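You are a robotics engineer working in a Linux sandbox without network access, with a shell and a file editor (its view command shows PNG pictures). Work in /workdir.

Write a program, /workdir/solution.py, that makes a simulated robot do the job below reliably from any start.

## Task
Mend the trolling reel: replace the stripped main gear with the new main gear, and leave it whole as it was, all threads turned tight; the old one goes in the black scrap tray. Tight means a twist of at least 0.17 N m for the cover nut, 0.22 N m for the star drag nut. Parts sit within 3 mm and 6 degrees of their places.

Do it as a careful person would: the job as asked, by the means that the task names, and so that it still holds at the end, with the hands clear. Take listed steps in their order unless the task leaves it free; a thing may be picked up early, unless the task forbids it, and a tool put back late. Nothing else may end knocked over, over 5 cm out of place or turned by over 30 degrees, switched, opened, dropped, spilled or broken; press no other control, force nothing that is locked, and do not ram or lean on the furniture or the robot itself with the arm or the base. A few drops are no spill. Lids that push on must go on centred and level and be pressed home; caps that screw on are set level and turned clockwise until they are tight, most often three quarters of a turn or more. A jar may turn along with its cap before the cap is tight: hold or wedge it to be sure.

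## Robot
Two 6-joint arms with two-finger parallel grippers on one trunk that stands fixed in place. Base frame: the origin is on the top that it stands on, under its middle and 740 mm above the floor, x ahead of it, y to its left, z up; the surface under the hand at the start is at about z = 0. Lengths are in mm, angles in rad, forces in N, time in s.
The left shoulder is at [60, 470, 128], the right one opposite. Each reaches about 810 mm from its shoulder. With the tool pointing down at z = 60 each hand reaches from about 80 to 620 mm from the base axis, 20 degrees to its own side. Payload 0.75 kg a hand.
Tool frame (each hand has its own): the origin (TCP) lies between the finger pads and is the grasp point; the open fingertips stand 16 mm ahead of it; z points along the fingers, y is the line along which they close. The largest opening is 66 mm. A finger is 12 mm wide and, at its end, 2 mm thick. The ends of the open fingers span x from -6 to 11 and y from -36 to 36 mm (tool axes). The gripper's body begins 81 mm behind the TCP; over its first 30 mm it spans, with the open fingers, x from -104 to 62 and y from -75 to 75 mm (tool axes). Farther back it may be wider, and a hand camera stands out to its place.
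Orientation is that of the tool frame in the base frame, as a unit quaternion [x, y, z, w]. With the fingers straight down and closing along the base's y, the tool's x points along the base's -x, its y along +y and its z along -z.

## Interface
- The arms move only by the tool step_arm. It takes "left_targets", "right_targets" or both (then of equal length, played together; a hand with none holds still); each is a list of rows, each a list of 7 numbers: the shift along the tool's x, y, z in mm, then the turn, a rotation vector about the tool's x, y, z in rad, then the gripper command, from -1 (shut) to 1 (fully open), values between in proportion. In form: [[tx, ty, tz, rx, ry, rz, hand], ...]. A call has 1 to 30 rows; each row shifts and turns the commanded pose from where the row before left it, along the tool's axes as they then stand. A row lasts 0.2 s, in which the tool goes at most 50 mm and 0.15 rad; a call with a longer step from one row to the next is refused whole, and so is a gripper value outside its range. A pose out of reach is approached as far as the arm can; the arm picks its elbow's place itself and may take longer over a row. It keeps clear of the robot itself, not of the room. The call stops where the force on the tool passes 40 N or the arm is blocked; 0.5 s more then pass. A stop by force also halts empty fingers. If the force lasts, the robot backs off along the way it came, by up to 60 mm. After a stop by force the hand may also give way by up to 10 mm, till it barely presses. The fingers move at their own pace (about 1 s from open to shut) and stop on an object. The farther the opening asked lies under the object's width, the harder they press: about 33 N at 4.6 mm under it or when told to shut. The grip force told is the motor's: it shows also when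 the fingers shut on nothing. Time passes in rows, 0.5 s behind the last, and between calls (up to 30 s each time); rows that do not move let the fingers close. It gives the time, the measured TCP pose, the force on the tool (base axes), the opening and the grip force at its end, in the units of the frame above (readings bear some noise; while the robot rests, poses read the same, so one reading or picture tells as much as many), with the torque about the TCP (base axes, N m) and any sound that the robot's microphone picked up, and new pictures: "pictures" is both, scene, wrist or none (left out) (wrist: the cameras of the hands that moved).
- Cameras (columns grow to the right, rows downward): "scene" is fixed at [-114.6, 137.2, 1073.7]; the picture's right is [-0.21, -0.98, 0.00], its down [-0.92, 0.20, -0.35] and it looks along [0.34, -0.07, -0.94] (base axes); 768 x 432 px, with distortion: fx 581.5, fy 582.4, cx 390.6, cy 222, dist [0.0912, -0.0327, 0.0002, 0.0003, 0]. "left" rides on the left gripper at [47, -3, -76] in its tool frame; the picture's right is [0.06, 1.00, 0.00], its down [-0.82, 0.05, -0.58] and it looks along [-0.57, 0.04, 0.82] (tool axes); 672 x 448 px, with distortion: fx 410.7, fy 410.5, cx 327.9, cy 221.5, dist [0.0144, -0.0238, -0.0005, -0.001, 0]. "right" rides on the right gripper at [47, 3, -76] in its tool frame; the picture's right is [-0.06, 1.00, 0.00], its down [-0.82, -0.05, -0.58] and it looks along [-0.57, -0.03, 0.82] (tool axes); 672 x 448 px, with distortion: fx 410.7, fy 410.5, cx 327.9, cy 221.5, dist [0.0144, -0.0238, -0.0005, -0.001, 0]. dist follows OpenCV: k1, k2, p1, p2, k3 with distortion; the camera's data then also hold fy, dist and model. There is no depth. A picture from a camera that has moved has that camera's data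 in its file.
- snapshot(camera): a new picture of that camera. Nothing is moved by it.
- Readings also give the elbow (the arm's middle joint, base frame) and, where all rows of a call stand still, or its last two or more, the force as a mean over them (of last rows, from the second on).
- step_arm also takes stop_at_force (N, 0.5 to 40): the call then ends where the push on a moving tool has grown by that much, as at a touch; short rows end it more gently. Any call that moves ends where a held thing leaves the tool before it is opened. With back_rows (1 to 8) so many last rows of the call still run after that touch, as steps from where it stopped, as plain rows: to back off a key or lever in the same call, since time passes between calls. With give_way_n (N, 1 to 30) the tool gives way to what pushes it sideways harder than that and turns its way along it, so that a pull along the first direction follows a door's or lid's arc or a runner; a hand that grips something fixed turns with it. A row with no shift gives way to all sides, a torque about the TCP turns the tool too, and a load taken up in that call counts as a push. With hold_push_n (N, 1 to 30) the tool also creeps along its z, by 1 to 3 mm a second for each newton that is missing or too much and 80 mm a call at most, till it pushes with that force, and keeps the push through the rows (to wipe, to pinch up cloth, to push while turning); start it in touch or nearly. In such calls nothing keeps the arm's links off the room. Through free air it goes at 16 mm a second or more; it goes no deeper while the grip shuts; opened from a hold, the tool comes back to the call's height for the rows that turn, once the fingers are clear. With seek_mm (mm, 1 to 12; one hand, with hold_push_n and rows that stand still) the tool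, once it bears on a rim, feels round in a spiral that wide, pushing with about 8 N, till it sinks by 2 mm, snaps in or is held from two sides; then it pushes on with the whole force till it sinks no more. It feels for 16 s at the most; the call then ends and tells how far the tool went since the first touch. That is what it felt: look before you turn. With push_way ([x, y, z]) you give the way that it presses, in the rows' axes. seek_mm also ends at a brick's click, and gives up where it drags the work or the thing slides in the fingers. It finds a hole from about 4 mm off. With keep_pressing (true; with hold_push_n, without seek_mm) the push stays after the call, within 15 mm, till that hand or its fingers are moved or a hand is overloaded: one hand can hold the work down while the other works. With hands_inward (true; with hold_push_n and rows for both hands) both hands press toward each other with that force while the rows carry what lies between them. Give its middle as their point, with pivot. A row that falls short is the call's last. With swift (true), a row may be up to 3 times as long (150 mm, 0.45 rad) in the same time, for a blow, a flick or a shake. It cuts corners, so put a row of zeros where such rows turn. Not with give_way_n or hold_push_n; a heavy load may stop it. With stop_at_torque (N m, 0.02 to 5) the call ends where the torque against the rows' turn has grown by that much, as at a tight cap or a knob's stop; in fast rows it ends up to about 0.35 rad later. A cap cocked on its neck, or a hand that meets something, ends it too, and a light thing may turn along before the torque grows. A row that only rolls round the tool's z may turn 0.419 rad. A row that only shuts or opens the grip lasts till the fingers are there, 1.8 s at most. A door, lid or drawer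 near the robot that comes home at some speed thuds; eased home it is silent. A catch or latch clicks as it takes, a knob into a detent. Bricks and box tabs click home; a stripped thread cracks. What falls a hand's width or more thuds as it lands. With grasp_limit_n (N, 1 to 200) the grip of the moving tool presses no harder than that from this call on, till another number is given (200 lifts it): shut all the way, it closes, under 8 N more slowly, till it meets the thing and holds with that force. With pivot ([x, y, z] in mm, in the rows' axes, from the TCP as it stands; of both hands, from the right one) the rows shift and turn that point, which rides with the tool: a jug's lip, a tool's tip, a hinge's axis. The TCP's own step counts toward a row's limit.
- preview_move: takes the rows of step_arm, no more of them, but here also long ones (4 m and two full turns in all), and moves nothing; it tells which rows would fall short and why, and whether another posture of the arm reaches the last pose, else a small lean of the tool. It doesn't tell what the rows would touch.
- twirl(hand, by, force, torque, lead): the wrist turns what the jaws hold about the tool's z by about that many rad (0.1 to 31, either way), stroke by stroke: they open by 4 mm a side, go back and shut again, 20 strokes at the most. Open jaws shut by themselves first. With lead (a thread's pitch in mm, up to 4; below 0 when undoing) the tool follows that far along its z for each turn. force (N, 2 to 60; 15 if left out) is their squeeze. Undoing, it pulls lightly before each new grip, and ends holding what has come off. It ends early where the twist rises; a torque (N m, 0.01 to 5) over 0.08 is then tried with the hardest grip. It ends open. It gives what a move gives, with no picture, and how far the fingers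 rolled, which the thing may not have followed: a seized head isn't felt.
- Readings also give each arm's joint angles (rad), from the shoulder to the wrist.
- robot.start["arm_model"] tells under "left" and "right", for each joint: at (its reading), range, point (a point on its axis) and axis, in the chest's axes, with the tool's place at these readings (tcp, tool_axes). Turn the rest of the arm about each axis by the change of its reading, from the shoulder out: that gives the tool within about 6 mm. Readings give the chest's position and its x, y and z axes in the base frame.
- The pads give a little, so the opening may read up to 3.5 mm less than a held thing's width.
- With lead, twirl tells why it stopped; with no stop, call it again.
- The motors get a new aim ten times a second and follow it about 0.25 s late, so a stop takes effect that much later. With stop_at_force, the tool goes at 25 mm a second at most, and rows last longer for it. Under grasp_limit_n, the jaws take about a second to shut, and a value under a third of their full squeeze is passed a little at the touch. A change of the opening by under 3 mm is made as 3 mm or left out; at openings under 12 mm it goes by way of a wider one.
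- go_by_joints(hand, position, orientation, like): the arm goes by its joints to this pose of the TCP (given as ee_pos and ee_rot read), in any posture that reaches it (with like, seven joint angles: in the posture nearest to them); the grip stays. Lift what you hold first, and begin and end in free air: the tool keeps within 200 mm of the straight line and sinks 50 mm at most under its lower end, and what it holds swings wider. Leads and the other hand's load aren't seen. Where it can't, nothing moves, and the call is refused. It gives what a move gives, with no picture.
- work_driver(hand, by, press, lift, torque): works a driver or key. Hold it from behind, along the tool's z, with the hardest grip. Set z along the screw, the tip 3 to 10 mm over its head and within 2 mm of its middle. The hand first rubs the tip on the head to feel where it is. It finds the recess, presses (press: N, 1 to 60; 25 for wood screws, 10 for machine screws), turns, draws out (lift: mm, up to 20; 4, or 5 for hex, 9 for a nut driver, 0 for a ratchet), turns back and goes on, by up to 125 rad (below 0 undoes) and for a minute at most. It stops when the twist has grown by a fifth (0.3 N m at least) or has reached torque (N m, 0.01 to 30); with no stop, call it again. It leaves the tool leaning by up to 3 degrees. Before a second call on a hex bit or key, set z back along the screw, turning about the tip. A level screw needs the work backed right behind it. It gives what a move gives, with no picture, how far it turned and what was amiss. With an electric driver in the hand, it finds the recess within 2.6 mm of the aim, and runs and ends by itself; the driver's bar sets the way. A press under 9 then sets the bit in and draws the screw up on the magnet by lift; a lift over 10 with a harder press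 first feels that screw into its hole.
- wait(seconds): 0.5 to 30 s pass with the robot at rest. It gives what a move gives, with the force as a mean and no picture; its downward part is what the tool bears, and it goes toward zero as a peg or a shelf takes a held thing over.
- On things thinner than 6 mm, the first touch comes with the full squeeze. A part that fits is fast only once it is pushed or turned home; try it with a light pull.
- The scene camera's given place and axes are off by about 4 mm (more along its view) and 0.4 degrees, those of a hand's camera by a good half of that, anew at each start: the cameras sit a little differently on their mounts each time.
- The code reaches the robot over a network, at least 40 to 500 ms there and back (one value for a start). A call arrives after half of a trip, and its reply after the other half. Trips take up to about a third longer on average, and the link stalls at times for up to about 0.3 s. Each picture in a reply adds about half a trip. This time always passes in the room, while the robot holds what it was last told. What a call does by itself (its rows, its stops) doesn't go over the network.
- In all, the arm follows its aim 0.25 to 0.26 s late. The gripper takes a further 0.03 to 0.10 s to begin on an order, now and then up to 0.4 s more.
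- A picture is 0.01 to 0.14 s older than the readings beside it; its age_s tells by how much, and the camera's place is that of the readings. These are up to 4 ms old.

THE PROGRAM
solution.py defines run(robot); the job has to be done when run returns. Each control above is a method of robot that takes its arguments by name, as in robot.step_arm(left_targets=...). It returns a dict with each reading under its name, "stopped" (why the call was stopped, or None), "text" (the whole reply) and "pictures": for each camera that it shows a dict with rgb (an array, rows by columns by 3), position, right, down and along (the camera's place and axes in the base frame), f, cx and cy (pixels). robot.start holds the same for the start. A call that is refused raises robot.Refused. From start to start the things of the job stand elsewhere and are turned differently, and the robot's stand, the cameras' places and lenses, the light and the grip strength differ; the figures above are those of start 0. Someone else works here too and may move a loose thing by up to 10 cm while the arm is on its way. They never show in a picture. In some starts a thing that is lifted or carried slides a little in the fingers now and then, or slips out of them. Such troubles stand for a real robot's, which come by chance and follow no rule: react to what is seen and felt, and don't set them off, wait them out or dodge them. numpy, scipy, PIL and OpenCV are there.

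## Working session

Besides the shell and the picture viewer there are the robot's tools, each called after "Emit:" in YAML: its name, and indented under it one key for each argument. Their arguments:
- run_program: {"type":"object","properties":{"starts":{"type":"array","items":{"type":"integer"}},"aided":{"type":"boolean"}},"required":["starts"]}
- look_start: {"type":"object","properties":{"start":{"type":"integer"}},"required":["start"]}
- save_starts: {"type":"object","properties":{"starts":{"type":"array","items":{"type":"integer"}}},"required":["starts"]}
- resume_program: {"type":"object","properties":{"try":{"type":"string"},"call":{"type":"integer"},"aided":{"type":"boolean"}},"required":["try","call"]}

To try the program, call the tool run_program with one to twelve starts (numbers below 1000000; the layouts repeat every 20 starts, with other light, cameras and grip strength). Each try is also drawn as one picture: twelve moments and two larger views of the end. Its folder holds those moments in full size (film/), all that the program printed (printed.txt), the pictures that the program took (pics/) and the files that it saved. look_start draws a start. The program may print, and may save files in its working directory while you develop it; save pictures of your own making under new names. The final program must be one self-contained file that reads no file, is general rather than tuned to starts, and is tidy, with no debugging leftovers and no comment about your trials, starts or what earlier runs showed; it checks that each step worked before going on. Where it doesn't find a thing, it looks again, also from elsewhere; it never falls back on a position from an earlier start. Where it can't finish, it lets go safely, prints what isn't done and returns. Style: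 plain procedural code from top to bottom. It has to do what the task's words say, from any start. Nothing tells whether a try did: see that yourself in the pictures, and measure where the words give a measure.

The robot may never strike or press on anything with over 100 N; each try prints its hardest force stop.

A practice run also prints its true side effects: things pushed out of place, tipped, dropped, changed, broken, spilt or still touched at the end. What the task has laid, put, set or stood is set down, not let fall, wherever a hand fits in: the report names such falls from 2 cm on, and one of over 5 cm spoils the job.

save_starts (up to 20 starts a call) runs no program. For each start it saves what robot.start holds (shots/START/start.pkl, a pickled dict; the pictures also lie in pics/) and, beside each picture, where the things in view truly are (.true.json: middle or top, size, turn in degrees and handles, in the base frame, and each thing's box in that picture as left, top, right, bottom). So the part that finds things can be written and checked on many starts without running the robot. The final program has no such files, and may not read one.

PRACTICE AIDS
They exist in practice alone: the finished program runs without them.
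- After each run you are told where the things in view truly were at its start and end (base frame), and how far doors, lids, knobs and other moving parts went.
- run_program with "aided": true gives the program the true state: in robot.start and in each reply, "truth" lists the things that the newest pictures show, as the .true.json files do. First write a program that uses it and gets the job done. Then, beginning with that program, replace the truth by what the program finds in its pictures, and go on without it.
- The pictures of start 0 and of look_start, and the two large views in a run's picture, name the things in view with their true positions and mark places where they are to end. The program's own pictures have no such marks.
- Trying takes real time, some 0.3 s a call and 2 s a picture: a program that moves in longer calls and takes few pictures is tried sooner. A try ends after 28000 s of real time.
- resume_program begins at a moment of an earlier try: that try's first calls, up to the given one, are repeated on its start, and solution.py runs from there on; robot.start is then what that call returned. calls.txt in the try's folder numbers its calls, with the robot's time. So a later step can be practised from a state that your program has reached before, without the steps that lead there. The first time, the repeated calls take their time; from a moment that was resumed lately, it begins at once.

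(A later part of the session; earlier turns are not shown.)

```bash
cd /workdir/dev; cat ctl.py see.py
```

```text
from geo import *
from kin import *
from hand import *
from parts import *


# ---------------------------------------------------------------- moving an arm

ERROR_WEIGHTS = np.array([2, 2, 1, 80, 80, 80])
JOINT_WEIGHTS = np.array([60, 200, 40, 60, 60, 30])


class Trouble(Exception):
    """A step did not work out."""


def raised(T, z):
    return frame((0, 0, z)) @ T


def backed(T, z):
    return T @ frame((0, 0, -z))


def heading_of(T):
    return np.arctan2(-T[0, 1], T[1, 1])


def lean_of(T):
    return np.arccos(np.clip(-T[2, 2], -1, 1))


def wrap(angle, period=TURN):
    return (angle + period / 2) % period - period / 2


def note(arm, reply):
    side = arm['side']
    arm['read'] = np.eye(4)
    arm['read'][:3, :3], arm['read'][:3, 3] = Rot.from_quat(reply[side + '_ee_rot']).as_matrix(), reply[side + '_ee_pos']
    arm['q'] = inverse(arm['chain'], arm['read'], np.array(reply[side + '_joint angles'])[JOINTS])
    arm['width'] = reply[side + '_grip_width']
    arm['force'], arm['torque'] = np.array(reply[side + '_wrist_force']), np.array(reply[side + '_wrist_torque'])
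    arm['stopped'], arm['text'] = reply['stopped'], reply['text']
    arm['snapped'] |= 'heard: snap' in reply['text']


def new_arm(robot, side):
    """The state of one arm.
    errors: what its joints' readings and its tool frame are off by; doubt: the covariance of these and of the reel's place.
    droop, slack, trim, way: by how much the joints trail their command, and which way they last turned.
    held, hold, span: the part in the fingers, its pose in the tool's frame and its width. mount: the camera on the tool."""
    arm = dict(side=side, chain=chain_of(robot.start, side), errors=np.zeros(12), reel=None, calibrated=False,
               grip=OPEN, opening=OPEN, held=None, slipped=None, snapped=False,
               doubt=np.diag(np.r_[[0.025] * 6, .5, .5, 2, .004, .004, .004, 10, 10, 1, .1] ** 2),
               droop=np.array([0, -0.012, -0.002, 0, 0, 0]), trim=np.zeros(6), way=np.zeros(6),
               slack=np.array([0.0025, 0.01, 0.0045, 0.002, 0.002, 0.002]))
    note(arm, robot.start)
    arm['aim'], arm['goal'], arm['shoulder'] = arm['read'], arm['q'], arm['chain']['points'][1]
    cam = dict(robot.start['pictures'][side])
    given = inv(camera_pose(cam)) @ arm['read']
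    tool, score, _ = fit_pose(cam, fingertips(arm['width']), given, [16, 12, 10, 8, 6, 4, 3, 2, 1.5, 1, 1], [3, 3, 3, .003, .003, .003])
    dbg('mount', side, round(score, 2), untwist(inv(given) @ tool))  #D
    arm['mount'], arm['given mount'] = inv(tool), inv(given)
    return arm


def true_pose(arm, q=None, errors=None):
    errors = arm['errors'] if errors is None else errors
    return forward(arm['chain'], (arm['q'] if q is None else q) + errors[:6])[0] @ twist(errors[6:])


def wanted(arm):
    return true_pose(arm, arm['goal'])


def joints_for(arm, T, near):
    """The angles that the motors read when the tool truly is at T."""
    return inverse(arm['chain'], T @ inv(twist(arm['errors'][6:])), near + arm['errors'][:6]) - arm['errors'][:6]


def bearing(arm, p):
    return np.arctan2(p[1] - arm['shoulder'][1], p[0] - arm['shoulder'][0])


def posture(arm, T):
    """Joint angles for T with the elbow up, or None where the arm can't take that pose with ease."""
    wrist = backed(T, 200)[:3, 3]
    if not 170 < np.linalg.norm((wrist - arm['shoulder'])[:2]) < 640:
        return None
    way = bearing(arm, wrist)
    q = joints_for(arm, T, np.array([way, 0.1, 1.4, 0, 1.6, wrap(way - heading_of(T))]))
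    q[5] = wrap(q[5])
    low, high = arm['chain']['range'].T
    easy = (q > low + 0.12).all() and (q < high - 0.12).all() and q[2] > 0.4 and q[4] > 0.35 and abs(q[3]) < 1.4
    return q if easy and np.abs(gap(true_pose(arm, q), T)).max() < 0.01 else None


def within_reach(arm, T, most=300):
    """T, drawn toward the shoulder or pushed away from it as far as needed, or None."""
    way = bearing(arm, T[:3, 3]) + np.pi * (np.linalg.norm((T[:3, 3] - arm['shoulder'])[:2]) < 230)
    for back in range(0, most, 3):
        near = frame((-back * np.cos(way), -back * np.sin(way), 0)) @ T
        if posture(arm, near) is not None:
            return near
    return None


def line(A, B, pace):
    """Poses on the straight way from A to B, at most pace apart."""
    step = gap(A, B)
    n = int(max(np.linalg.norm(step[:3]) / pace, np.linalg.norm(step[3:]) / 0.12)) + 1
    poses = [twist(step * k / n) for k in range(1, n + 1)]
    for P in poses:
        P[:3, :3], P[:3, 3] = P[:3, :3] @ A[:3, :3], P[:3, 3] + A[:3, 3]
    return poses


def check_hold(arm):
    if arm['held'] and (arm['width'] < arm['span'] - 4 or 'left the tool' in (arm['stopped'] or '')):
        arm['slipped'], arm['held'] = arm['held'], None
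        raise Trouble('the %s has slipped from the fingers' % TITLES[arm['slipped']])


def play(robot, arm, aims, **options):
    """Sends the commanded poses as rows. Tells whether all of them ran."""
    grip = np.clip(2 * arm['grip'] / OPEN - 1, -1, 1)
    rows = [[float(v) for v in (*untwist(inv(A) @ B), grip)] for A, B in zip([arm['aim']] + aims, aims)]
    for k in range(0, len(rows), 30):
        note(arm, robot.step_arm(**{arm['side'] + '_targets': rows[k:k + 30]}, **options))
        done = not arm['stopped'] and 'out of reach' not in arm['text']
        if done:
            arm['aim'] = aims[:k + 30][-1].copy()
        else:
            state('STOP', arm)  #D
            arm['aim'], arm['goal'], arm['way'] = arm['read'], arm['q'], np.zeros(6)
        check_hold(arm)
        if not done:
            return False
    return True


def command(arm, q):
    """The pose to command so that the joints come to rest at q."""
    return forward(arm['chain'], q + arm['droop'] + arm['trim'] + arm['way'] * arm['slack'])[0]


def anchor(robot, arm):
    """Takes the strain out of the arm and makes the commanded pose known again."""
    arm['way'], arm['goal'] = np.zeros(6), arm['q']
    T = command(arm, arm['q'])
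    try:
        note(arm, robot.go_by_joints(hand=arm['side'], position=T[:3, 3].tolist(), like=np.insert(arm['q'], 2, 0).tolist(),
                                     orientation=Rot.from_matrix(T[:3, :3]).as_quat().tolist()))
        arm['aim'] = T
    except robot.Refused:  # too near the robot's own body; the command stays as it is
        pass


def follow(robot, arm, poses, **options):
    """Leads the tool through true poses, allowing for the joints' droop and slack."""
    aims, turning = [arm['aim']], arm['q']
    for T in poses:
        q = arm['goal'] = joints_for(arm, T, arm['goal'])
        arm['way'] = np.where(np.abs(q - turning) > 0.002, np.sign(q - turning), arm['way'])
        turning = turning + arm['way'] * np.maximum((q - turning) * arm['way'], 0)
        aim = command(arm, q)
        step = gap(aims[-1], aim)
        aims += [aim] if max(np.linalg.norm(step[:3]) / 49, np.linalg.norm(step[3:]) / 0.149) < 1 else line(aims[-1], aim, 40)
    return play(robot, arm, aims[1:], **options)


def settle(robot, arm, T, within):
    """Trims the command until the tool is that close to T, or gets no closer."""
    for n in range(15):
        arm['trim'] = np.clip(arm['trim'] + 0.7 * (arm['goal'] - arm['q']) * np.abs(arm['way']), -0.045, 0.045)
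        error = gap(true_pose(arm), T)
        if np.linalg.norm(error * (1, 1, 0.5, 35, 35, 25)) < within * (1 + 0.05 * n) or n == 14:
            break
        J = forward(arm['chain'], arm['q'])[1] * ERROR_WEIGHTS[:, None]
        step = np.linalg.solve(J.T @ J + np.diag(JOINT_WEIGHTS ** 2), J.T @ (error * ERROR_WEIGHTS))
        arm['goal'], arm['way'] = arm['q'] + step, np.sign(step) * (np.abs(step) > 0.0008)
        if not play(robot, arm, line(arm['aim'], command(arm, arm['goal']), 40)):
            raise Trouble('the %s hand has met something' % arm['side'])
    arm['goal'], arm['way'] = arm['q'], np.zeros(6)
    dbg('settle', n, error * (1, 1, 1, 57, 57, 57))  #D


def try_move(robot, arm, T, pace):
    """Takes the tool to T, or as near as it reaches, in a straight line unless that leads over the arm's base.
    Tells whether it wasn't stopped."""
    T = within_reach(arm, T)
    if T is None:
        raise Trouble('a place is out of reach')
    start, turn = wanted(arm)[:3, 3], posture(arm, T) - arm['goal']
    way = T[:3, 3] - start
    n = int(max(np.linalg.norm(way) / pace, np.linalg.norm(turn[[0, 3, 5]]) / 0.13, np.linalg.norm(gap(wanted(arm), T)[3:]) / 0.13)) + 1
    poses = [true_pose(arm, arm['goal'] + turn * k / n) for k in range(n + 1)]
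    chord = np.linspace(start, T[:3, 3], n + 1)
    radii = np.linalg.norm((chord - arm['shoulder'])[:, :2], axis=1)
    straight = radii.min() > min(200, radii[0] - 10, radii[-1] - 10)
    for P, p in zip(poses, chord):
        P[:3, 3] = p if straight else (*P[:2, 3], p[2])
    if np.linalg.norm(way) > 60:
        arm['trim'] = arm['trim'] * (1, 0, 0, 1, 0, 1)
    return follow(robot, arm, poses[1:-1] + line(poses[-2], T, min(pace, 12)))


def move(robot, arm, T, within=None, pace=35):
    if not try_move(robot, arm, T, pace):
        raise Trouble('the %s hand was stopped on its way' % arm['side'])
    if within:
        settle(robot, arm, within_reach(arm, T), within)


def rise(robot, arm, by, pace):
    try_move(robot, arm, raised(wanted(arm), by), pace)


def rise_to(robot, arm, z, pace=25):
    """Goes straight up until the TCP truly is at z or higher."""
    for _ in range(4):
        if true_pose(arm)[2, 3] > z - 2.5:
            return
        rise(robot, arm, z - min(wanted(arm)[2, 3], true_pose(arm)[2, 3]), pace)
    if true_pose(arm)[2, 3] < z - 6:
        raise Trouble('the %s hand is held down' % arm['side'])


def step_down(robot, arm, by):
    """Goes down by one step. Tells whether the tool has come to bear on something."""
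    z = arm['read'][2, 3]
    done = follow(robot, arm, line(wanted(arm), raised(wanted(arm), -by), 3))
    state('lower', arm)  #D
    return not done or arm['force'][2] > 8 and z - arm['read'][2, 3] < 0.8 * by or arm['force'][2] > 12


def feel_slack(robot, arm):
    """Nods the shoulder to measure how far it trails either way."""
    q, lags = arm['goal'], []
    for ends in ((0, -0.06), (-0.06, 0)):
        poses = [forward(arm['chain'], q + np.eye(6)[1] * a)[0] for a in np.linspace(*ends, 12)]
        play(robot, arm, line(arm['aim'], poses[0], 40) + poses[1:])
        lags.append(q[1] + ends[1] - arm['q'][1])
    arm['droop'][1], arm['slack'][1], arm['trim'][1] = np.mean(lags), max(0.45 * (lags[1] - lags[0]), 0), 0
    dbg('slack', np.multiply(lags, 1000))  #D


def set_grip(robot, arm, width):
    arm['grip'] = width
    play(robot, arm, [arm['aim']])


def roll(robot, arm, by):
    """Rolls the open hand quickly about the middle of its pads."""
    n = int(abs(by) / 0.4) + 1
    turns = [frame((PAD, 0, 0), by * k / n) @ frame((-PAD, 0, 0)) for k in range(1, n + 1)]
    start = wanted(arm)
    for D in turns[::3] + turns[-1:]:
        arm['goal'] = joints_for(arm, start @ D, arm['goal'])
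    arm['way'] = np.zeros(6)
    play(robot, arm, [arm['aim'] @ D for D in turns])


def screw(robot, arm, hold, by, rest=0, **options):
    """Turns the hand clockwise about the upright axis of a part at hold, and follows the thread."""
    start = wanted(arm)
    axis = frame(apply(start, hold[:3, 3]))
    angles = np.r_[np.linspace(0, by, int(abs(by) / 0.13) + 2)[1:], [by] * rest]
    return follow(robot, arm, [axis @ frame((0, 0, -PITCH * a / TURN), -a) @ inv(axis) @ start for a in angles], **options)
from ctl import *


# ---------------------------------------------------------------- seeing things where they are expected

REEL_TOP = frame((0, 0, 150))
WIDE = (10, 10, 8, 8, 6, 6, 4, 4, 3, 3, 2, 2)
NEAR = (6, 6, 4, 3, 3, 2, 2, 1.5, 1.5)


def look(robot, arm):
    """A picture from the hand, with the camera's true pose and what the fingers and their load hide."""
    cam = dict(robot.snapshot(camera=arm['side'])['pictures'][arm['side']])
    cam['q'] = inverse(arm['chain'], camera_pose(cam) @ inv(arm['given mount']), arm['q'])
    cam['T'] = true_pose(arm, cam['q']) @ arm['mount']
    cam['fingers'] = finger_items(inv(arm['mount']), arm['width'])
    cam['hand'] = cam['fingers'] + ([(SHAPES[arm['held']], inv(arm['mount']) @ arm['hold'])] if arm['held'] else [])
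    return cam


def grid(reach, step, heights=(0,)):
    """Level shifts of up to reach, at each of the heights."""
    a = np.arange(-(reach // step), reach // step + 1) * step
    shifts = np.stack(np.meshgrid(a, a, heights), -1).reshape(-1, 3).astype(float)
    return shifts[np.hypot(shifts[:, 0], shifts[:, 1]) <= reach]


def best_match(cam, solids, P, shifts, turns, others, tint=None):
    """The pose P (base frame), shifted and turned about the upright so that it suits the picture best."""
    view = inv(cam['T'])
    turned = [frame(P[:3, 3], turn) @ frame(-P[:3, 3]) @ P for turn in turns]
    scores = [scan(cam, solids, view @ Q, shifts @ view[:3, :3].T, 3, others, tint) for Q in turned]
    k, i = np.unravel_index(np.argmax(scores), np.shape(scores))
    return frame(shifts[i]) @ turned[k]


def learn(arm, q, seen, H, moved):
    """Kalman step on the arm's joint and tool errors and the reel's place, from the reel's top seen in the camera's frame.
    moved: how far the reel may have gone since the last look. Tells whether what was seen is credible."""
    def miss(x):
        R = arm['reel'] @ frame(x[12:15], x[15]) @ REEL_TOP
        return untwist(inv(seen) @ inv(true_pose(arm, q, x[:12]) @ arm['mount']) @ R)

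    P = arm['doubt'] + np.diag(np.r_[np.zeros(12), moved, moved, min(moved / 3, 0.7), moved / 80] ** 2)
    x = np.r_[arm['errors'], 0, 0, 0, 0]
    r = miss(x)
    J = np.transpose([(miss(x + 1e-4 * d) - r) / 1e-4 for d in np.eye(16)])
    S = inv(J @ P @ J.T + inv(H) + np.diag(np.square([.3, .3, .3, .003, .003, .003])))
    dbg('surprise', round(r @ S @ r, 1))  #D
    if r @ S @ r > 60:
        return False
    K = P @ J.T @ S
    x -= K @ r
    arm['doubt'] = P - K @ J @ P
    arm['errors'], arm['reel'] = x[:12], arm['reel'] @ frame(x[12:15], x[15])
    return True


def fit_reel(job, arm, cam, name, moved, tilt):
    """Fits the reel without the named part in a picture, and learns from it. tilt: how far the camera may be tilted
    against what is known. Tells whether the reel was there."""
    view, top = inv(cam['T']), arm['reel'] @ REEL_TOP
    solids = placed(reel_shape(job, name), inv(REEL_TOP))
    unsure = {lost: PARTS[lost]['seat'] for lost in job['last'] if lost in PARTS} | ({name: job['on'][name]} if name else {})
    others = cam['hand'] + [(SHAPES[thing], view @ arm['reel'] @ P) for thing, P in unsure.items()]
    spread = [8, 8, 8, tilt, tilt, 0.05]
    seen, score, H = fit_pose(cam, solids, view @ top, NEAR, spread, others)
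    dbg('see', name, 0, round(score, 2), untwist(inv(view @ top) @ seen) * (1, 1, 1, 57, 57, 57))  #D
    if moved > 5 or score < 0.7 and not arm['held']:
        guess = best_match(cam, solids, top, grid(24 + moved, 2.0), (-0.1, -0.05, 0, 0.05, 0.1), others)
        other = fit_pose(cam, solids, view @ guess, WIDE, spread, others)
        dbg('see', name, 24, round(other[1], 2), untwist(inv(view @ top) @ other[0]) * (1, 1, 1, 57, 57, 57))  #D
        if other[1] > score + 0.01:
            (seen, score, H), moved = other, max(moved, 12)
    return score > 0.56 and learn(arm, cam['q'], seen, H, moved)


def see_reel(robot, job, arm, name=None, moved=1.5):
    """Finds the reel in a new picture, and then by itself the named part on it. Tells whether they were there."""
    cam = look(robot, arm)
    found = fit_reel(job, arm, cam, name, moved, 0.05) or arm['calibrated'] and fit_reel(job, arm, cam, name, 12, 0.002)
    cam['T'] = true_pose(arm, cam['q']) @ arm['mount']
    found = found and (not name or see_fitted(job, arm, cam, name))
    keep(cam, job, arm)  #D
    return found


def see_fitted(job, arm, cam, name):
    """Finds how high on its shaft a part sits and how it is turned."""
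    view, period = inv(cam['T']), PARTS[name]['period']
    others = cam['hand'] + [(reel_shape(job, name), view @ arm['reel'])]
    turns = np.arange(-period / 2, period / 2, 0.04) if period and name != 'cover' else (0,)
    guess = best_match(cam, SHAPES[name], arm['reel'] @ job['on'][name], grid(0, 1, np.arange(-4.5, 4.6, 0.75)), turns, others)
    seen, score, _ = fit_pose(cam, SHAPES[name], view @ guess, NEAR, [0.3, 0.3, 2, 0.01, 0.01, 0.05 if period else 0.001], others)
    P = inv(arm['reel']) @ cam['T'] @ seen
    dbg('fitted', name, round(score, 2), untwist(inv(PARTS[name]['seat']) @ P) * (1, 1, 1, 57, 57, 57))  #D
    if score > 0.6:
        job['on'][name] = frame((*PARTS[name]['seat'][:2, 3], P[2, 3]), yaw_of(P))
    return score > 0.6


def check_reel(robot, job, arm, name):
    """Makes sure that a part is on its shaft; if it isn't, it counts as lost."""
    if not (see_reel(robot, job, arm, name) or see_reel(robot, job, arm, name)):
        job['last'][name] = (arm['reel'] @ job['on'].pop(name))[:3, 3]
        raise Trouble('the %s is not seen on the reel' % TITLES[name])


def seated(job, name):
    """Tells whether a part was seen at the height of its seat, which is then taken for exact."""
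    P, seat = job['on'][name], PARTS[name]['seat']
    if abs(P[2, 3] - seat[2, 3]) > 4.5:
        return False
    job['on'][name] = frame(seat[:3, 3], yaw_of(P))
    return True


def see_held(robot, arm):
    """Finds how the part sits in the fingers, in which it may have slid."""
    cam, name = look(robot, arm), arm['held']
    tool, P = inv(arm['mount']), true_pose(arm, cam['q']) @ arm['hold']
    slid = best_match(cam, SHAPES[name], P, grid(0, 1, np.arange(-9, 4, 0.75)), (0,), cam['fingers'])
    solids = placed(SHAPES[name], arm['hold'])
    seen, score, _ = fit_pose(cam, solids, tool, NEAR, [0.25, 0.2, 0.4, .003, .005, .01], cam['fingers'])
    other, match, _ = fit_pose(cam, solids, inv(cam['T']) @ slid @ inv(arm['hold']), NEAR, [0.25, 0.2, 1.5, .003, .03, .01], cam['fingers'])
    dbg('held', name, round(score, 2), untwist(inv(tool) @ seen) * (1, 1, 1, 57, 57, 57), 'MOVED' if match > score + 0.05 else '', round(match, 2), untwist(inv(tool) @ other) * (1, 1, 1, 57, 57, 57))  #D
    if match > score + 0.05:
        seen, score = other, match
    if score > 0.6:
        arm['hold'] = inv(tool) @ seen @ arm['hold']
    keep(cam, DEV['job'], arm, 'held', [(name, tool @ arm['hold'])])  #D


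def fit_lying(cam, solids, P, others, tilt, sigmas=NEAR):
    """Fits a thing that lies at about P and may be tilted by that much more. Gives its pose (base frame) and how well it fits."""
    M = frame(np.mean(bounds(solids, P), 0))
    seen, score, _ = fit_pose(cam, placed(solids, inv(M) @ P), inv(cam['T']) @ M, sigmas, [8, 8, 1 + 15 * tilt, tilt, tilt, 0.1], others)
    return cam['T'] @ seen @ inv(M) @ P, score


def levelled(P):
    """P, set exactly upright."""
    return frame(P[:3, 3], yaw_of(P))


def turned_over(name, P):
    return P @ twist([0, 0, bounds(SHAPES[name], frame())[1][2], np.pi, 0, 0])


def in_the_air(job, solids, P):
    """Whether a thing at P would rest neither on the table nor on anything known."""
    return bounds(solids, P)[0][2] > 12 and not collide([(solids, P)], things(job, job['right']), 10)


def right_way_up(cam, name, P):
    """The pose P of a cap or a star that rests on one of its ends, turned over if the picture tells so.
    The cap's underside has a dark bore, the star's a chamfered one."""
    upright = P[2, 2] > 0
    top = inv(cam['T']) @ (turned_over(name, P) if upright else P)
    if name == 'cap':
        spots = [np.float32(project(cam, apply(top, ring(r, 0))).T[:, None]) for r in (1.5, 6)]
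        middle, rim = (np.median(cv2.remap(cam['rgb'][..., 0], *uv, cv2.INTER_LINEAR)) for uv in spots)
        dbg('bore', round(middle / rim, 2), P[2, 2].round(1))  #D
        wrong = middle < 0.72 * rim if upright else middle > 0.88 * rim
    else:
        chamfer = placed([mark(5.6, 0)], top)[0]['edges']
        *_, w, share = edge_misses(cam, chamfer[:, :3], chamfer[:, 3:6], 0.8)
        dbg('chamfer', round(w.sum() / share.sum(), 2), P[2, 2].round(1))  #D
        wrong = w.sum() > 0.12 * share.sum() if upright else w.sum() < 0.07 * share.sum()
    return turned_over(name, P) if wrong else P


def refit(job, arm, cam, name, P, reach):
    """The best fit (score, pose) in a picture of a thing that lies within reach of P."""
    others = cam['hand'] + [(solids, inv(cam['T']) @ T) for solids, T in things(job, arm, name)]
    upright = P[2, 2] > 0.95
    turns = (0,) if P[2, 2] > 0.999 and LOOKS[name][1][0] == 0 else (-0.1, 0, 0.1)
    fits = []
    for guess in (P, best_match(cam, SHAPES[name], P, grid(reach, 1.5), turns, cam['hand'], LOOKS[name][0])):
        if upright:
            Q, score = fit_lying(cam, SHAPES[name], levelled(guess), others, 0.005)
            fits.append((score, levelled(Q)))
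        if name != 'tray':
            Q, score = fit_lying(cam, SHAPES[name], guess, others, 0.08)
            fits.append((score - 0.07 * upright, Q))
    return max(fits, key=first)


def see_lying(robot, job, arm, name, reach):
    """Finds a thing within reach of where it is thought to lie; if it isn't there, it counts as lost. Tells how far off it was."""
    cam, P = look(robot, arm), job['lying'].pop(name)
    score, Q = refit(job, arm, cam, name, P, reach)
    if name == 'nut' and abs(P[2, 2]) > 0.9:
        other = refit(job, arm, cam, name, turned_over(name, P), reach)
        dbg('nutway', round(score, 2), round(other[0], 2))  #D
        score, Q = other if other[0] > score + 0.04 else (score, Q)
    dbg('part', name, round(score, 2), gap(P, Q) * (1, 1, 1, 57, 57, 57), Q[:3, 3])  #D
    keep(cam, job, arm, 'part', [(name, inv(cam['T']) @ Q)])  #D
    if score < 0.62 or in_the_air(job, SHAPES[name], Q):
        job['last'][name] = P[:3, 3]
        raise Trouble('the %s is not where it was' % TITLES[name])
    job['lying'][name] = Q = right_way_up(cam, name, Q) if name in ('cap', 'star') and abs(Q[2, 2]) > 0.9 else Q
    return np.linalg.norm(Q[:3, 3] - P[:3, 3]) + 50 * np.linalg.norm(Q[:3, 2] - P[:3, 2])


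def things(job, arm, without=None):
    """All that is known to stand on the table, as (solids, pose)."""
    lying = [(SHAPES[name], P) for name, P in job['lying'].items() if name != without]
    return [(reel_shape(job), arm['reel'])] + lying
```

```bash
cd /workdir/dev; cat plan.py work.py
```

```text
from see import *


# ---------------------------------------------------------------- choosing grips, places and ways

LEANS = np.radians([-35, 49])  # how far the hand can lean when it grips; above 0 with its camera on the low side
UPRIGHT, ON_SIDE, UPSIDE_DOWN = range(3)


def grasp(name, turn=0.0):
    """The tool's pose in the frame of a part that it holds from straight above."""
    return down((0, 0, PARTS[name]['tips']), np.pi + PARTS[name]['turn'] + turn) @ frame((-PAD, 0, -TIP))


def overhang(arm):
    """How far the fingers, or what they hold, reach below the TCP."""
    T = wanted(arm)
    return max(TIP, T[2, 3] - bounds(SHAPES[arm['held']], T @ arm['hold'])[0][2]) if arm['held'] else TIP


def over_reel(job, arm):
    """The height at which the TCP passes over the reel."""
    return (218.0 if 'crank' in job['on'] else 205.0) + overhang(arm)


def by_reel(arm, points, lean=0.0):
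    room = (200 if arm['held'] == 'cover' else 165) + 150 * np.sin(lean)
    return np.linalg.norm(points[..., :2] - arm['reel'][:2, 3], axis=-1) < room


def above(job, arm, T):
    """T, raised to where the hand is free to move and turn."""
    z = over_reel(job, arm) if by_reel(arm, T[:3, 3], lean_of(T)) else 65 + overhang(arm)
    return raised(T, max(0, z + 20 * (lean_of(T) > 0.2) - T[2, 3]))


def travel(robot, job, arm, T):
    """Goes to T, as low as the things on the way allow, and upright between the two ends."""
    if lean_of(wanted(arm)) > 0.2:
        rise_to(robot, arm, above(job, arm, wanted(arm))[2, 3])
        move(robot, arm, down(wanted(arm)[:3, 3], heading_of(wanted(arm))))
    start, end = wanted(arm), above(job, arm, T)
    path = np.linspace(start[:3, 3], end[:3, 3], 41)
    near = by_reel(arm, path)
    if np.linalg.norm((end - start)[:2, 3]) > 25 or lean_of(T) > 0.2:
        rise_to(robot, arm, over_reel(job, arm) if near.any() else 65 + overhang(arm))
        if near.any() and not near[-1]:
            move(robot, arm, down((*path[near][-1, :2], wanted(arm)[2, 3]), heading_of(T)))
        if lean_of(T) > 0.2:
            move(robot, arm, down(end[:3, 3], heading_of(T)))
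        if end[2, 3] > T[2, 3] + 4:
            move(robot, arm, end)
    move(robot, arm, T)


def go_home(robot, arm):
    home = down((300, arm['shoulder'][1], 300), 0)
    if np.abs(gap(wanted(arm), home)).max() > 1:
        rise_to(robot, arm, 245)
        move(robot, arm, home)


def has_room(job, arm, T, width, margin, without=None):
    """Whether the hand, open that far and with what it holds, can come to T from above and from behind."""
    def hits(P):
        load = [(SHAPES[arm['held']], raised(P, 2) @ arm['hold'])] if arm['held'] else []
        return collide(finger_items(P, width) + [(HOUSING, P)] + load, obstacles, margin)

    obstacles, back = things(job, arm, without) + job['fixed'] + job['barred'], backed(T, 55)
    if hits(T) or posture(arm, T) is None or posture(arm, back) is None:
        return False
    top = within_reach(arm, above(job, arm, back), 45 if lean_of(T) > 0.2 else 120)
    if top is None:
        return False
    way = line(T, back, 20) + line(back, top, 30) + (line(T, above(job, arm, T), 30) if arm['held'] else [])
    return not any(hits(P) for P in way)


def slanted_grips(P, pinches, sway):
    """Grips at the pinches of a part at P that the hand can lean to, with its fingers at most sway out of level.
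    Those come first from which the part is most easily stood up."""
    for pitch in sorted(np.radians(np.arange(-180, 180, 4)), key=lambda a: max(-a / LEANS[1], -a / LEANS[0])):
        leaned = twist([0, 0, 0, 0, pitch, 0]) @ frame((-PAD, 0, 4.5 - TIP))
        for pinch, width in pinches:
            G = pinch @ leaned
            slant, cant, dip = P[2] @ G[:, :3]
            if dip < -0.55 and sway[0] <= abs(cant) < sway[1] and np.sin(LEANS[0]) <= -slant <= np.sin(LEANS[1]):
                yield P, G, width, False


def grips(arm, name, P):
    """Ways to grip a part that lies at P, the best first: its pose, the tool's pose in its frame, the width,
    and whether that is the straight grip."""
    part = PARTS[name]
    if P[2, 2] > 0.999:
        best = bearing(arm, P[:3, 3]) - heading_of(P @ grasp(name))
        turns = np.arange(0, TURN - 0.01, part['period']) if part['period'] else best + np.arange(24) * TURN / 24
        for turn in sorted(turns, key=lambda a: abs(wrap(a - best))):
            yield P @ frame(yaw=turn), grasp(name), part['width'], True
    yield from slanted_grips(P, part['pinches'], (0, 0.22))
    yield from slanted_grips(P, part['pinches'], (0.22, 0.65))
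    yield from slanted_grips(P, part['faces'], (0, 0.4))


def choose_grip(job, arm, name):
    """The first of the grips for which there is room, if need be with little to spare, or None."""
    part, lying = PARTS[name], job['lying'][name]
    floor = bounds(SHAPES[name], lying)[0][2]
    for spare, margin in ((part['opening'] - part['width'], 2), (9 + 8 * (name == 'star'), 0), (5 + 8 * (name == 'star'), -1)):
        for P, G, width, straight in grips(arm, name, lying):
            opening = min(OPEN, width + spare)
            hand = finger_items(P @ G, opening) + [(HOUSING, P @ G)]
            closing = [item for w in np.arange(width, opening, 8) for item in finger_items(P @ G, w)]
            if min(bounds(solids, T)[0][2] for solids, T in hand) > floor + 0.5 and not collide(hand, [(HOLLOW_SHAPES[name], P)], 0.5) \
                    and not collide(closing, things(job, arm, name), -1) and has_room(job, arm, P @ G, opening, margin, name):
                return dict(P=P, G=G, width=width, opening=opening, straight=straight)
    return None


def with_lying(job, name, P):
    return dict(job, lying={**job['lying'], name: P})


def ways_out(job, arm, name):
    """The directions and lengths in which a part can slide out of a tight spot to where it can be gripped."""
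    others = things(job, arm, name) + job['fixed']
    for yaw in np.arange(16) * TURN / 16:
        for length in range(15, 121, 15):
            P = frame(yaw=yaw) @ frame((length, 0, 0), -yaw) @ job['lying'][name]
            if collide([(SHAPES[name], raised(P, 4))], others, -2):
                break
            if length > 15 and not collide([(SHAPES[name], raised(P, 15))], others, 8) and choose_grip(with_lying(job, name, P), arm, name):
                yield yaw, length
                break


def choose_sweep(job, arm, name):
    """The tool's pose with the shut fingers behind a part in a tight spot, or as nearly so as there is room, and where
    it ends up on sweeping the part out. Or None."""
    ways = sorted(ways_out(job, arm, name), key=itemgetter(1))
    for overlap, (yaw, length) in product(range(-5, 16, 4), ways):
        low, high = bounds(SHAPES[name], frame(yaw=-yaw) @ job['lying'][name])
        behind = frame(yaw=yaw) @ frame((low[0] + overlap, (low[1] + high[1]) / 2, low[2] + 5))
        for lean, cant, side in product((0, 0.4, -0.4, 0.8), (0, 0.4), (1, -1)):
            G = twist([0, 0, 0, 0, cant, 0]) @ down((0, 0, 0), side * np.pi / 2) @ twist([0, 0, 0, 0, -lean, 0]) @ frame((-PAD, 0, -TIP))
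            poses = [behind @ frame((x, 0, 0)) @ G for x in np.linspace(0, length + 5, 4)]
            if all(has_room(job, arm, T, 0, 0, name) for T in poses):
                return poses[0], poses[-1]
    return None


def best_rest(name, hold):
    """The best way (UPRIGHT, ON_SIDE, UPSIDE_DOWN) in which a part so held can be set down, and the hand's lean for it."""
    leaned = [DOWN @ twist([0, 0, 0, 0, -lean, 0]) for lean in np.radians(np.arange(-45, 63))]
    leaned = [T for T in leaned if bounds(HOUSING, T)[0][2] > bounds(SHAPES[name], T @ hold)[0][2] + 8]
    tilts = np.arccos(np.clip([(T @ hold)[2, 2] for T in leaned], -1, 1))
    on_side = 1.37 if name in ('old', 'new') else np.pi / 2  # a gear on its rim tends to fall toward its hub
    for rest, tilt in ((UPRIGHT, 0), (ON_SIDE, on_side), (UPSIDE_DOWN, np.pi)):
        k = np.argmin(np.abs(tilts - tilt) + [0.1 * lean_of(T) for T in leaned])
        if abs(tilts[k] - tilt) < 0.24:
            break
    if name == 'crank' and rest == UPSIDE_DOWN:  # no grip lays it on its side, but set down on the edges of its knobs it rolls over
        return ON_SIDE, leaned[k] @ twist([0, 0, 0, 0.85, 0, 0])
    return rest, leaned[k]


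def placing(arm, T, spot):
    """The tool, turned like T, where the part that it holds rests with its middle over spot."""
    low, high = bounds(SHAPES[arm['held']], T @ arm['hold'])
    return frame(spot - (*(low + high)[:2] / 2, low[2])) @ T


def settled(name, P):
    """The pose into which a part that is let go at P drops."""
    tilt, way = np.arccos(np.clip(P[2, 2], -1, 1)), np.arctan2(P[1, 2], P[0, 2])
    rest = min(np.radians(list(LOOKS[name][1])), key=lambda a: abs(a - tilt))
    Q = frame(yaw=way) @ twist([0, 0, 0, 0, rest - tilt, 0]) @ frame(yaw=-way) @ P
    (low, high), (new_low, new_high) = bounds(SHAPES[name], P), bounds(SHAPES[name], Q)
    return frame((*(low + high - new_low - new_high)[:2] / 2, low[2] - new_low[2])) @ Q


def choose_place(job, arm, spot, reach, margin):
    """The tool's pose and the free place, within reach of spot, at which to set the held part down. That is upright if the
    grip allows it, and else so that the right hand can take it again and turn it further."""
    def goes_on(P):
        grip = choose_grip(with_lying(job, name, P), dict(right, held=None), name)
        return grip and (grip['straight'] or best_rest(name, inv(grip['G']))[0] < rest)

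    name, right = arm['held'], job['right']
    rest, leaned = best_rest(name, arm['hold'])
    P = leaned @ arm['hold']
    for p in spot + sorted(grid(reach, 15 if rest == UPRIGHT else 30), key=np.linalg.norm):
        if abs(p[1]) > 660 or not 190 < np.linalg.norm((p - right['shoulder'])[:2]) < 570:
            continue
        if rest == ON_SIDE:
            yaws = bearing(right, p) - np.arctan2(P[1, 2], P[0, 2]) + np.array([1.6, -1.6, 1.2, -1.2])
        else:
            yaws = bearing(arm, p) - heading_of(P @ grasp(name)) * (name == 'cover') + np.array(sorted(np.arange(-10, 11) * 0.2, key=abs))
        for yaw in yaws:
            T = placing(arm, frame(yaw=yaw) @ leaned, p)
            if has_room(job, arm, T, arm['opening'], margin):
                if goes_on(settled(name, T @ arm['hold'])):
                    return T, p
                if rest != ON_SIDE:
                    break
    raise Trouble('there is no room to set the %s down' % TITLES[name])
from find import *


# ---------------------------------------------------------------- picking up and setting down

def shut_on(robot, arm, name, P, G, width):
    """Closes the grip G on the part that is at P, where it is that wide. Gives its pose in the tool's frame."""
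    set_grip(robot, arm, 0)
    state('grip ' + name, arm)  #D
    if not -4 < arm['width'] - width < (11 if name == 'star' else 4):
        raise Trouble('the fingers have missed the ' + TITLES[name])
    hold = inv(true_pose(arm)) @ P
    hold[1, 3] -= apply(hold @ G, (PAD, 0, TIP - 4.5))[1]  # the fingers have centred it
    arm['span'] = min(width, arm['width'])
    anchor(robot, arm)
    return hold


def open_up(robot, arm):
    anchor(robot, arm)
    arm['held'] = None
    set_grip(robot, arm, max(arm['grip'], arm['opening']))


def pick_up(robot, job, arm, name):
    """Picks up a part that lies about. Tells whether it is held from straight above."""
    arm['grip'] = OPEN
    for _ in range(3):
        grip = choose_grip(job, arm, name)
        if grip is None:
            raise Trouble('the hand has no room to take the ' + TITLES[name])
        job['lying'][name], G = grip['P'], grip['G']
        dbg('GRIP', arm['side'], name, grip['straight'], 'lean', np.degrees(np.arcsin(-(grip['P'] @ G)[2, 0])).round(), grip['opening'])  #D
        arm['grip'] = arm['opening'] = grip['opening']
        travel(robot, job, arm, backed(grip['P'] @ G, 55))
        if see_lying(robot, job, arm, name, 30) < 9:
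            break
    move(robot, arm, backed(job['lying'][name] @ G, 22), 1.5, 15)
    if see_lying(robot, job, arm, name, 6) > 30:
        raise Trouble('the %s lies otherwise than it seemed' % TITLES[name])
    move(robot, arm, job['lying'][name] @ G, 0.9, 6)
    arm['hold'], arm['held'] = shut_on(robot, arm, name, job['lying'][name], G, grip['width']), name
    del job['lying'][name]
    rise(robot, arm, 4, 2)
    move(robot, arm, backed(wanted(arm), 20 if grip['straight'] else 50), pace=6)
    return grip['straight']


def set_down(robot, job, arm, T, spot):
    """Lowers the held part onto spot with the hand turned like T, feeling for the table, and lets go of it there."""
    name = arm['held']
    travel(robot, job, arm, raised(T, 40))
    see_held(robot, arm)
    move(robot, arm, raised(placing(arm, T, spot), 36), 3)
    height = 36
    while height > -14 and not step_down(robot, arm, 7 if height > 13 else 2.5):
        height = bounds(SHAPES[name], true_pose(arm) @ arm['hold'])[0][2] - spot[2]
    dbg('set', name, round(height, 1))  #D
    if not -14 < height < 13:
        job['barred'].append(([lathe([(15, 0), (15, 30)], seen=False)], frame(spot)))
        raise Trouble('the %s does not come to rest on the table' % TITLES[name])
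    job['lying'][name] = settled(name, true_pose(arm) @ arm['hold'])
    open_up(robot, arm)
    move(robot, arm, backed(wanted(arm), 45), pace=10)
    see_lying(robot, job, arm, name, 15)


def lay_aside(robot, job, arm):
    """Sets the held part down on a free place. The left hand takes it to where the right one reaches."""
    if arm is job['left']:
        spot = np.array([apply(arm['reel'], (-30, 0, 0))[0] + 130, 0, 0])
    else:
        spot = PARTS[arm['held']]['spot'] if best_rest(arm['held'], arm['hold'])[0] == UPRIGHT else TURNING_SPOT
    set_down(robot, job, arm, *choose_place(job, arm, spot, 240, 7))


def sweep_out(robot, job, arm, name):
    """Draws a part that can't be gripped where it lies into the open with the shut fingers."""
    sweep = choose_sweep(job, arm, name)
    if sweep is None:
        raise Trouble('the %s lies where the hands can not get at it' % TITLES[name])
    T, shift = sweep[0], gap(*sweep)[:3]
    low, high = bounds(SHAPES[name], job['lying'][name])
    dbg('SWEEP', name, (low + high) / 2, apply(T, (PAD, 0, TIP)), T[:3, 2], shift)  #D
    arm['grip'] = 0
    travel(robot, job, arm, backed(T, 55))
    move(robot, arm, raised(T, high[2] - low[2]), 1.5, 10)
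    while wanted(arm)[2, 3] > T[2, 3] + 1 and not step_down(robot, arm, 2.5):
        pass
    job['last'][name] = (low + high + shift) / 2
    del job['lying'][name]
    move(robot, arm, frame(shift) @ wanted(arm), pace=3)
    state('swept', arm)  #D
    move(robot, arm, backed(wanted(arm), 45), pace=10)


# ---------------------------------------------------------------- taking parts off the reel

STAR_PLAY = 41.0


def reach_for(robot, job, arm, name, turn=0.0):
    """Brings the open fingers round a part that is on the reel."""
    def goal():
        seated(job, name)
        return arm['reel'] @ job['on'][name] @ grasp(name, turn)

    arm['grip'] = OPEN
    travel(robot, job, arm, raised(goal(), max(22, 226 - goal()[2, 3])))
    check_reel(robot, job, arm, name)
    arm['grip'] = arm['opening'] = PARTS[name]['opening']
    move(robot, arm, raised(goal(), 16), 1.5, 20)
    see_reel(robot, job, arm, name)
    move(robot, arm, goal(), 1.0, 5)
    state('at ' + name, arm)  #D


def draw_off(robot, job, arm, name, hold):
    """Lifts a gripped part off its shaft."""
    arm['held'], arm['hold'] = name, hold
    del job['on'][name]
    rise(robot, arm, 14, 3)
    state('drawn', arm)  #D
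    rise_to(robot, arm, over_reel(job, arm), 8)
    see_held(robot, arm)


def pull_off(robot, job, arm, name):
    reach_for(robot, job, arm, name)
    draw_off(robot, job, arm, name, shut_on(robot, arm, name, arm['reel'] @ job['on'][name], grasp(name), PARTS[name]['width']))


def stroke_of(job, arm, name, way):
    """The hand's turn against a nut at which a stroke begins, and the stroke's length. way: 1 to do up, -1 to undo."""
    if name == 'nut':
        return way * 0.9 - yaw_of(job['on'].get(name, frame())), 1.8
    notch = PARTS[name]['period']
    wrist = way * wrap(bearing(arm, arm['reel'][:3, 3]) - heading_of(arm['reel'] @ job['on'].get(name, frame()) @ grasp(name)))
    back = np.floor((2.7 + wrist) / notch) * notch
    return way * back, 2.7 - wrist + back


def regrip(robot, job, arm, name, by, way, sight):
    """Lets go of a nut that has turned clockwise by that much and goes back for the next stroke. Gives that stroke's length."""
    seat = PARTS[name]['seat']
    P = job['on'][name] @ frame((0, 0, -PITCH * by / TURN), -by if name == 'star' else 0)
    P[2, 3] = np.clip(P[2, 3], seat[2, 3], seat[2, 3] + THREAD)
    job['on'][name] = P
    turn, stroke = stroke_of(job, arm, name, way)
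    set_grip(robot, arm, PARTS[name]['opening'])
    roll(robot, arm, wrap(bearing(arm, (arm['reel'] @ P)[:3, 3]) - heading_of(arm['reel'] @ P @ grasp(name, turn))) - arm['goal'][5])
    if sight:
        check_reel(robot, job, arm, name)
    move(robot, arm, arm['reel'] @ job['on'][name] @ grasp(name, turn), 1.3)
    return stroke


def engage(robot, job, arm, name, firm):
    """Closes on a nut for a stroke. The star is driven with some play unless it must be held firmly."""
    P = arm['reel'] @ job['on'][name]
    if firm or name != 'star':
        return shut_on(robot, arm, name, P, grasp(name), PARTS[name]['width'])
    set_grip(robot, arm, STAR_PLAY)
    return inv(wanted(arm)) @ P


def unscrew(robot, job, arm, name):
    """Turns a nut off its thread, pulling lightly over the last turn, and lifts it off once it comes free."""
    turn, stroke = stroke_of(job, arm, name, -1)
    reach_for(robot, job, arm, name, turn)
    left = (PARTS[name]['seat'][2, 3] + THREAD - job['on'][name][2, 3]) / PITCH * TURN
    for n in range(45):
        pull = left < 1
        hold = engage(robot, job, arm, name, pull)
        z, wrist = arm['read'][2, 3], arm['q'][5]
        if pull:
            screw(robot, arm, hold, -1.6, 3, stop_at_torque=0.9, hold_push_n=2, push_way=[0, 0, -1])
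            anchor(robot, arm)
        else:
            screw(robot, arm, hold, -stroke, stop_at_torque=0.9)
        by = arm['q'][5] - wrist
        left += by
        state('roll %.2f' % (left / TURN), arm)  #D
        if pull and arm['read'][2, 3] > z + 4 - PITCH * by / TURN:
            return draw_off(robot, job, arm, name, hold)
        if left < -3 * TURN:
            break
        stroke = regrip(robot, job, arm, name, by, -1, name == 'star' or n % 3 == 2)
    raise Trouble('the %s does not come off' % TITLES[name])


def fetch(robot, job, name):
    """Gets a part into the right hand, held from straight above, wherever and however it is."""
    right = job['right']
    for _ in range(6):
        if name not in job['on'] and name not in job['lying']:
            locate(robot, job, name)
        if name in job['on']:
            take_turn(robot, job, right)
            return (unscrew if PARTS[name]['tight'] else pull_off)(robot, job, right, name)
        arm = arm_for(job, job['lying'][name][:3, 3])
        able = next((hand for hand in (arm, other_arm(job, arm)) if choose_grip(job, hand, name)), None)
        take_turn(robot, job, able or arm)
        if able is None:
            sweep_out(robot, job, arm, name)
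        elif pick_up(robot, job, able, name) and able is right:
            return None
        else:
            lay_aside(robot, job, able)
    raise Trouble('the %s can not be stood up' % TITLES[name])


# ---------------------------------------------------------------- putting parts on the reel

def seek(robot, arm):
    """Lets the held part feel round on what it has caught on."""
    anchor(robot, arm)
    play(robot, arm, [arm['aim']] * 3, hold_push_n=4, seek_mm=3)
    state('SEEK', arm)  #D
    anchor(robot, arm)


def slide_on(robot, job, arm, turn, stop):
    """Threads the held part on its shaft and lowers it until it rests, at about the height stop."""
    def goal(z):
        return arm['reel'] @ frame((*PARTS[name]['seat'][:2, 3], z), turn) @ inv(arm['hold'])

    def height():
        return (inv(arm['reel']) @ true_pose(arm) @ arm['hold'])[2, 3]

    name = arm['held']
    tip = shaft_top(name) - (38 if name == 'cover' else 0)
    travel(robot, job, arm, raised(goal(0), over_reel(job, arm) + 8 - goal(0)[2, 3]))
    for _ in range(3):
        move(robot, arm, goal(tip + 14), 1.5, 10)
        see_held(robot, arm)
        if name not in ('new', 'cover') and not see_reel(robot, job, arm, moved=1.0):  # these two hide the reel
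            raise Trouble('the reel is not where it was')
        move(robot, arm, goal(tip + 3), 0.6, 3)
        state('over tip', arm)  #D
        for _ in range(4):
            while not step_down(robot, arm, 2 if height() > tip - 3 else 7 if height() > stop + 12 else 2.5):
                if height() < stop - 9:
                    raise Trouble('the %s has passed its shaft' % TITLES[name])
            if height() > stop + 2.5:
                see_held(robot, arm)
            dbg('rests', name, round(height() - stop, 1))  #D
            if height() < stop + 2.5:
                return
            seek(robot, arm)
        if height() < tip - 4:
            return
        rise(robot, arm, 10, 4)
    raise Trouble('the %s does not go on' % TITLES[name])


def leave(robot, job, arm, name):
    """Opens the fingers, draws back and checks that the part sits in its place."""
    open_up(robot, arm)
    rise(robot, arm, 20, 6)
    rise_to(robot, arm, 226, 15)
    set_grip(robot, arm, OPEN)
    check_reel(robot, job, arm, name)
    if not seated(job, name):
        raise Trouble('the %s is not down in its place' % TITLES[name])
    if name == 'crank' and abs(wrap(yaw_of(job['on'][name]), np.pi)) > 0.06:
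        raise Trouble('the crank sits askew')


def press_home(robot, arm):
    for _ in range(12):
        if arm['snapped'] or not follow(robot, arm, [raised(wanted(arm), -2)]):
            break
        state('press', arm)  #D


def put_on(robot, job, arm, name):
    seat, arm['snapped'] = PARTS[name]['seat'], False
    slide_on(robot, job, arm, 0, seat[2, 3] + (name == 'cap'))
    if name == 'cap':
        press_home(robot, arm)
    job['on'][name] = seat
    leave(robot, job, arm, name)
    if name == 'cap' and not arm['snapped']:
        raise Trouble('the crank cap has not snapped home')


def tighten(robot, arm, hold, aim, running):
    """Turns on in small steps until the twist beyond the running one reaches aim, or the pads slip. Gives the twist reached."""
    twists = []
    for _ in range(12):
        screw(robot, arm, hold, 0.05)
        state('tight', arm)  #D
        twists.append(arm['torque'][2] - running)
        if sum(t > aim for t in twists) == 2:
            break
    return sorted(twists)[-2]


def screw_on(robot, job, arm, name):
    """Sets a nut on its thread, runs it down until the twist rises, and tightens it."""
    seat, (needed, aim) = PARTS[name]['seat'], PARTS[name]['tight']
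    turn, stroke = stroke_of(job, arm, name, 1)
    slide_on(robot, job, arm, turn, seat[2, 3] + THREAD)
    job['on'][name], hold, arm['held'] = raised(seat, THREAD) @ frame(yaw=turn if name == 'star' else 0), arm['hold'], None
    anchor(robot, arm)
    turned, running, reached, snug = 0.0, [], [], False
    for n in range(45):
        starting, wrist = job['on'][name][2, 3] > seat[2, 3] + THREAD - 1, arm['q'][5]
        if snug:
            reached.append(tighten(robot, arm, hold, aim, np.median(running or [0.05])))
            snug = reached[-1] > 0.1
        elif screw(robot, arm, hold, stroke, stop_at_torque=0.15, **(dict(hold_push_n=2) if starting else {})):
            running.append(arm['torque'][2])
        else:
            snug = True
        if starting:
            anchor(robot, arm)
        by = arm['q'][5] - wrist
        turned += by
        state('roll %.2f %s' % (turned / TURN, np.round(reached, 2)), arm)  #D
        if snug and reached and (reached[-1] > 0.85 * aim or sum(t > 0.1 for t in reached) == 3) or turned > 12 * TURN:
            break
        stroke = regrip(robot, job, arm, name, by, 1, snug or name == 'star' or n % 3 == 2)
        hold = engage(robot, job, arm, name, snug or job['on'][name][2, 3] > seat[2, 3] + THREAD - 1)
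    job['on'][name] = job['on'][name] @ frame(yaw=-by if name == 'star' else 0)
    leave(robot, job, arm, name)
    dbg('TIGHT', name, np.round(reached, 2), round(turned / TURN, 2))  #D
    if max(reached, default=0) < needed or turned < 4 * TURN:
        raise Trouble('the %s is not tight' % TITLES[name])
```

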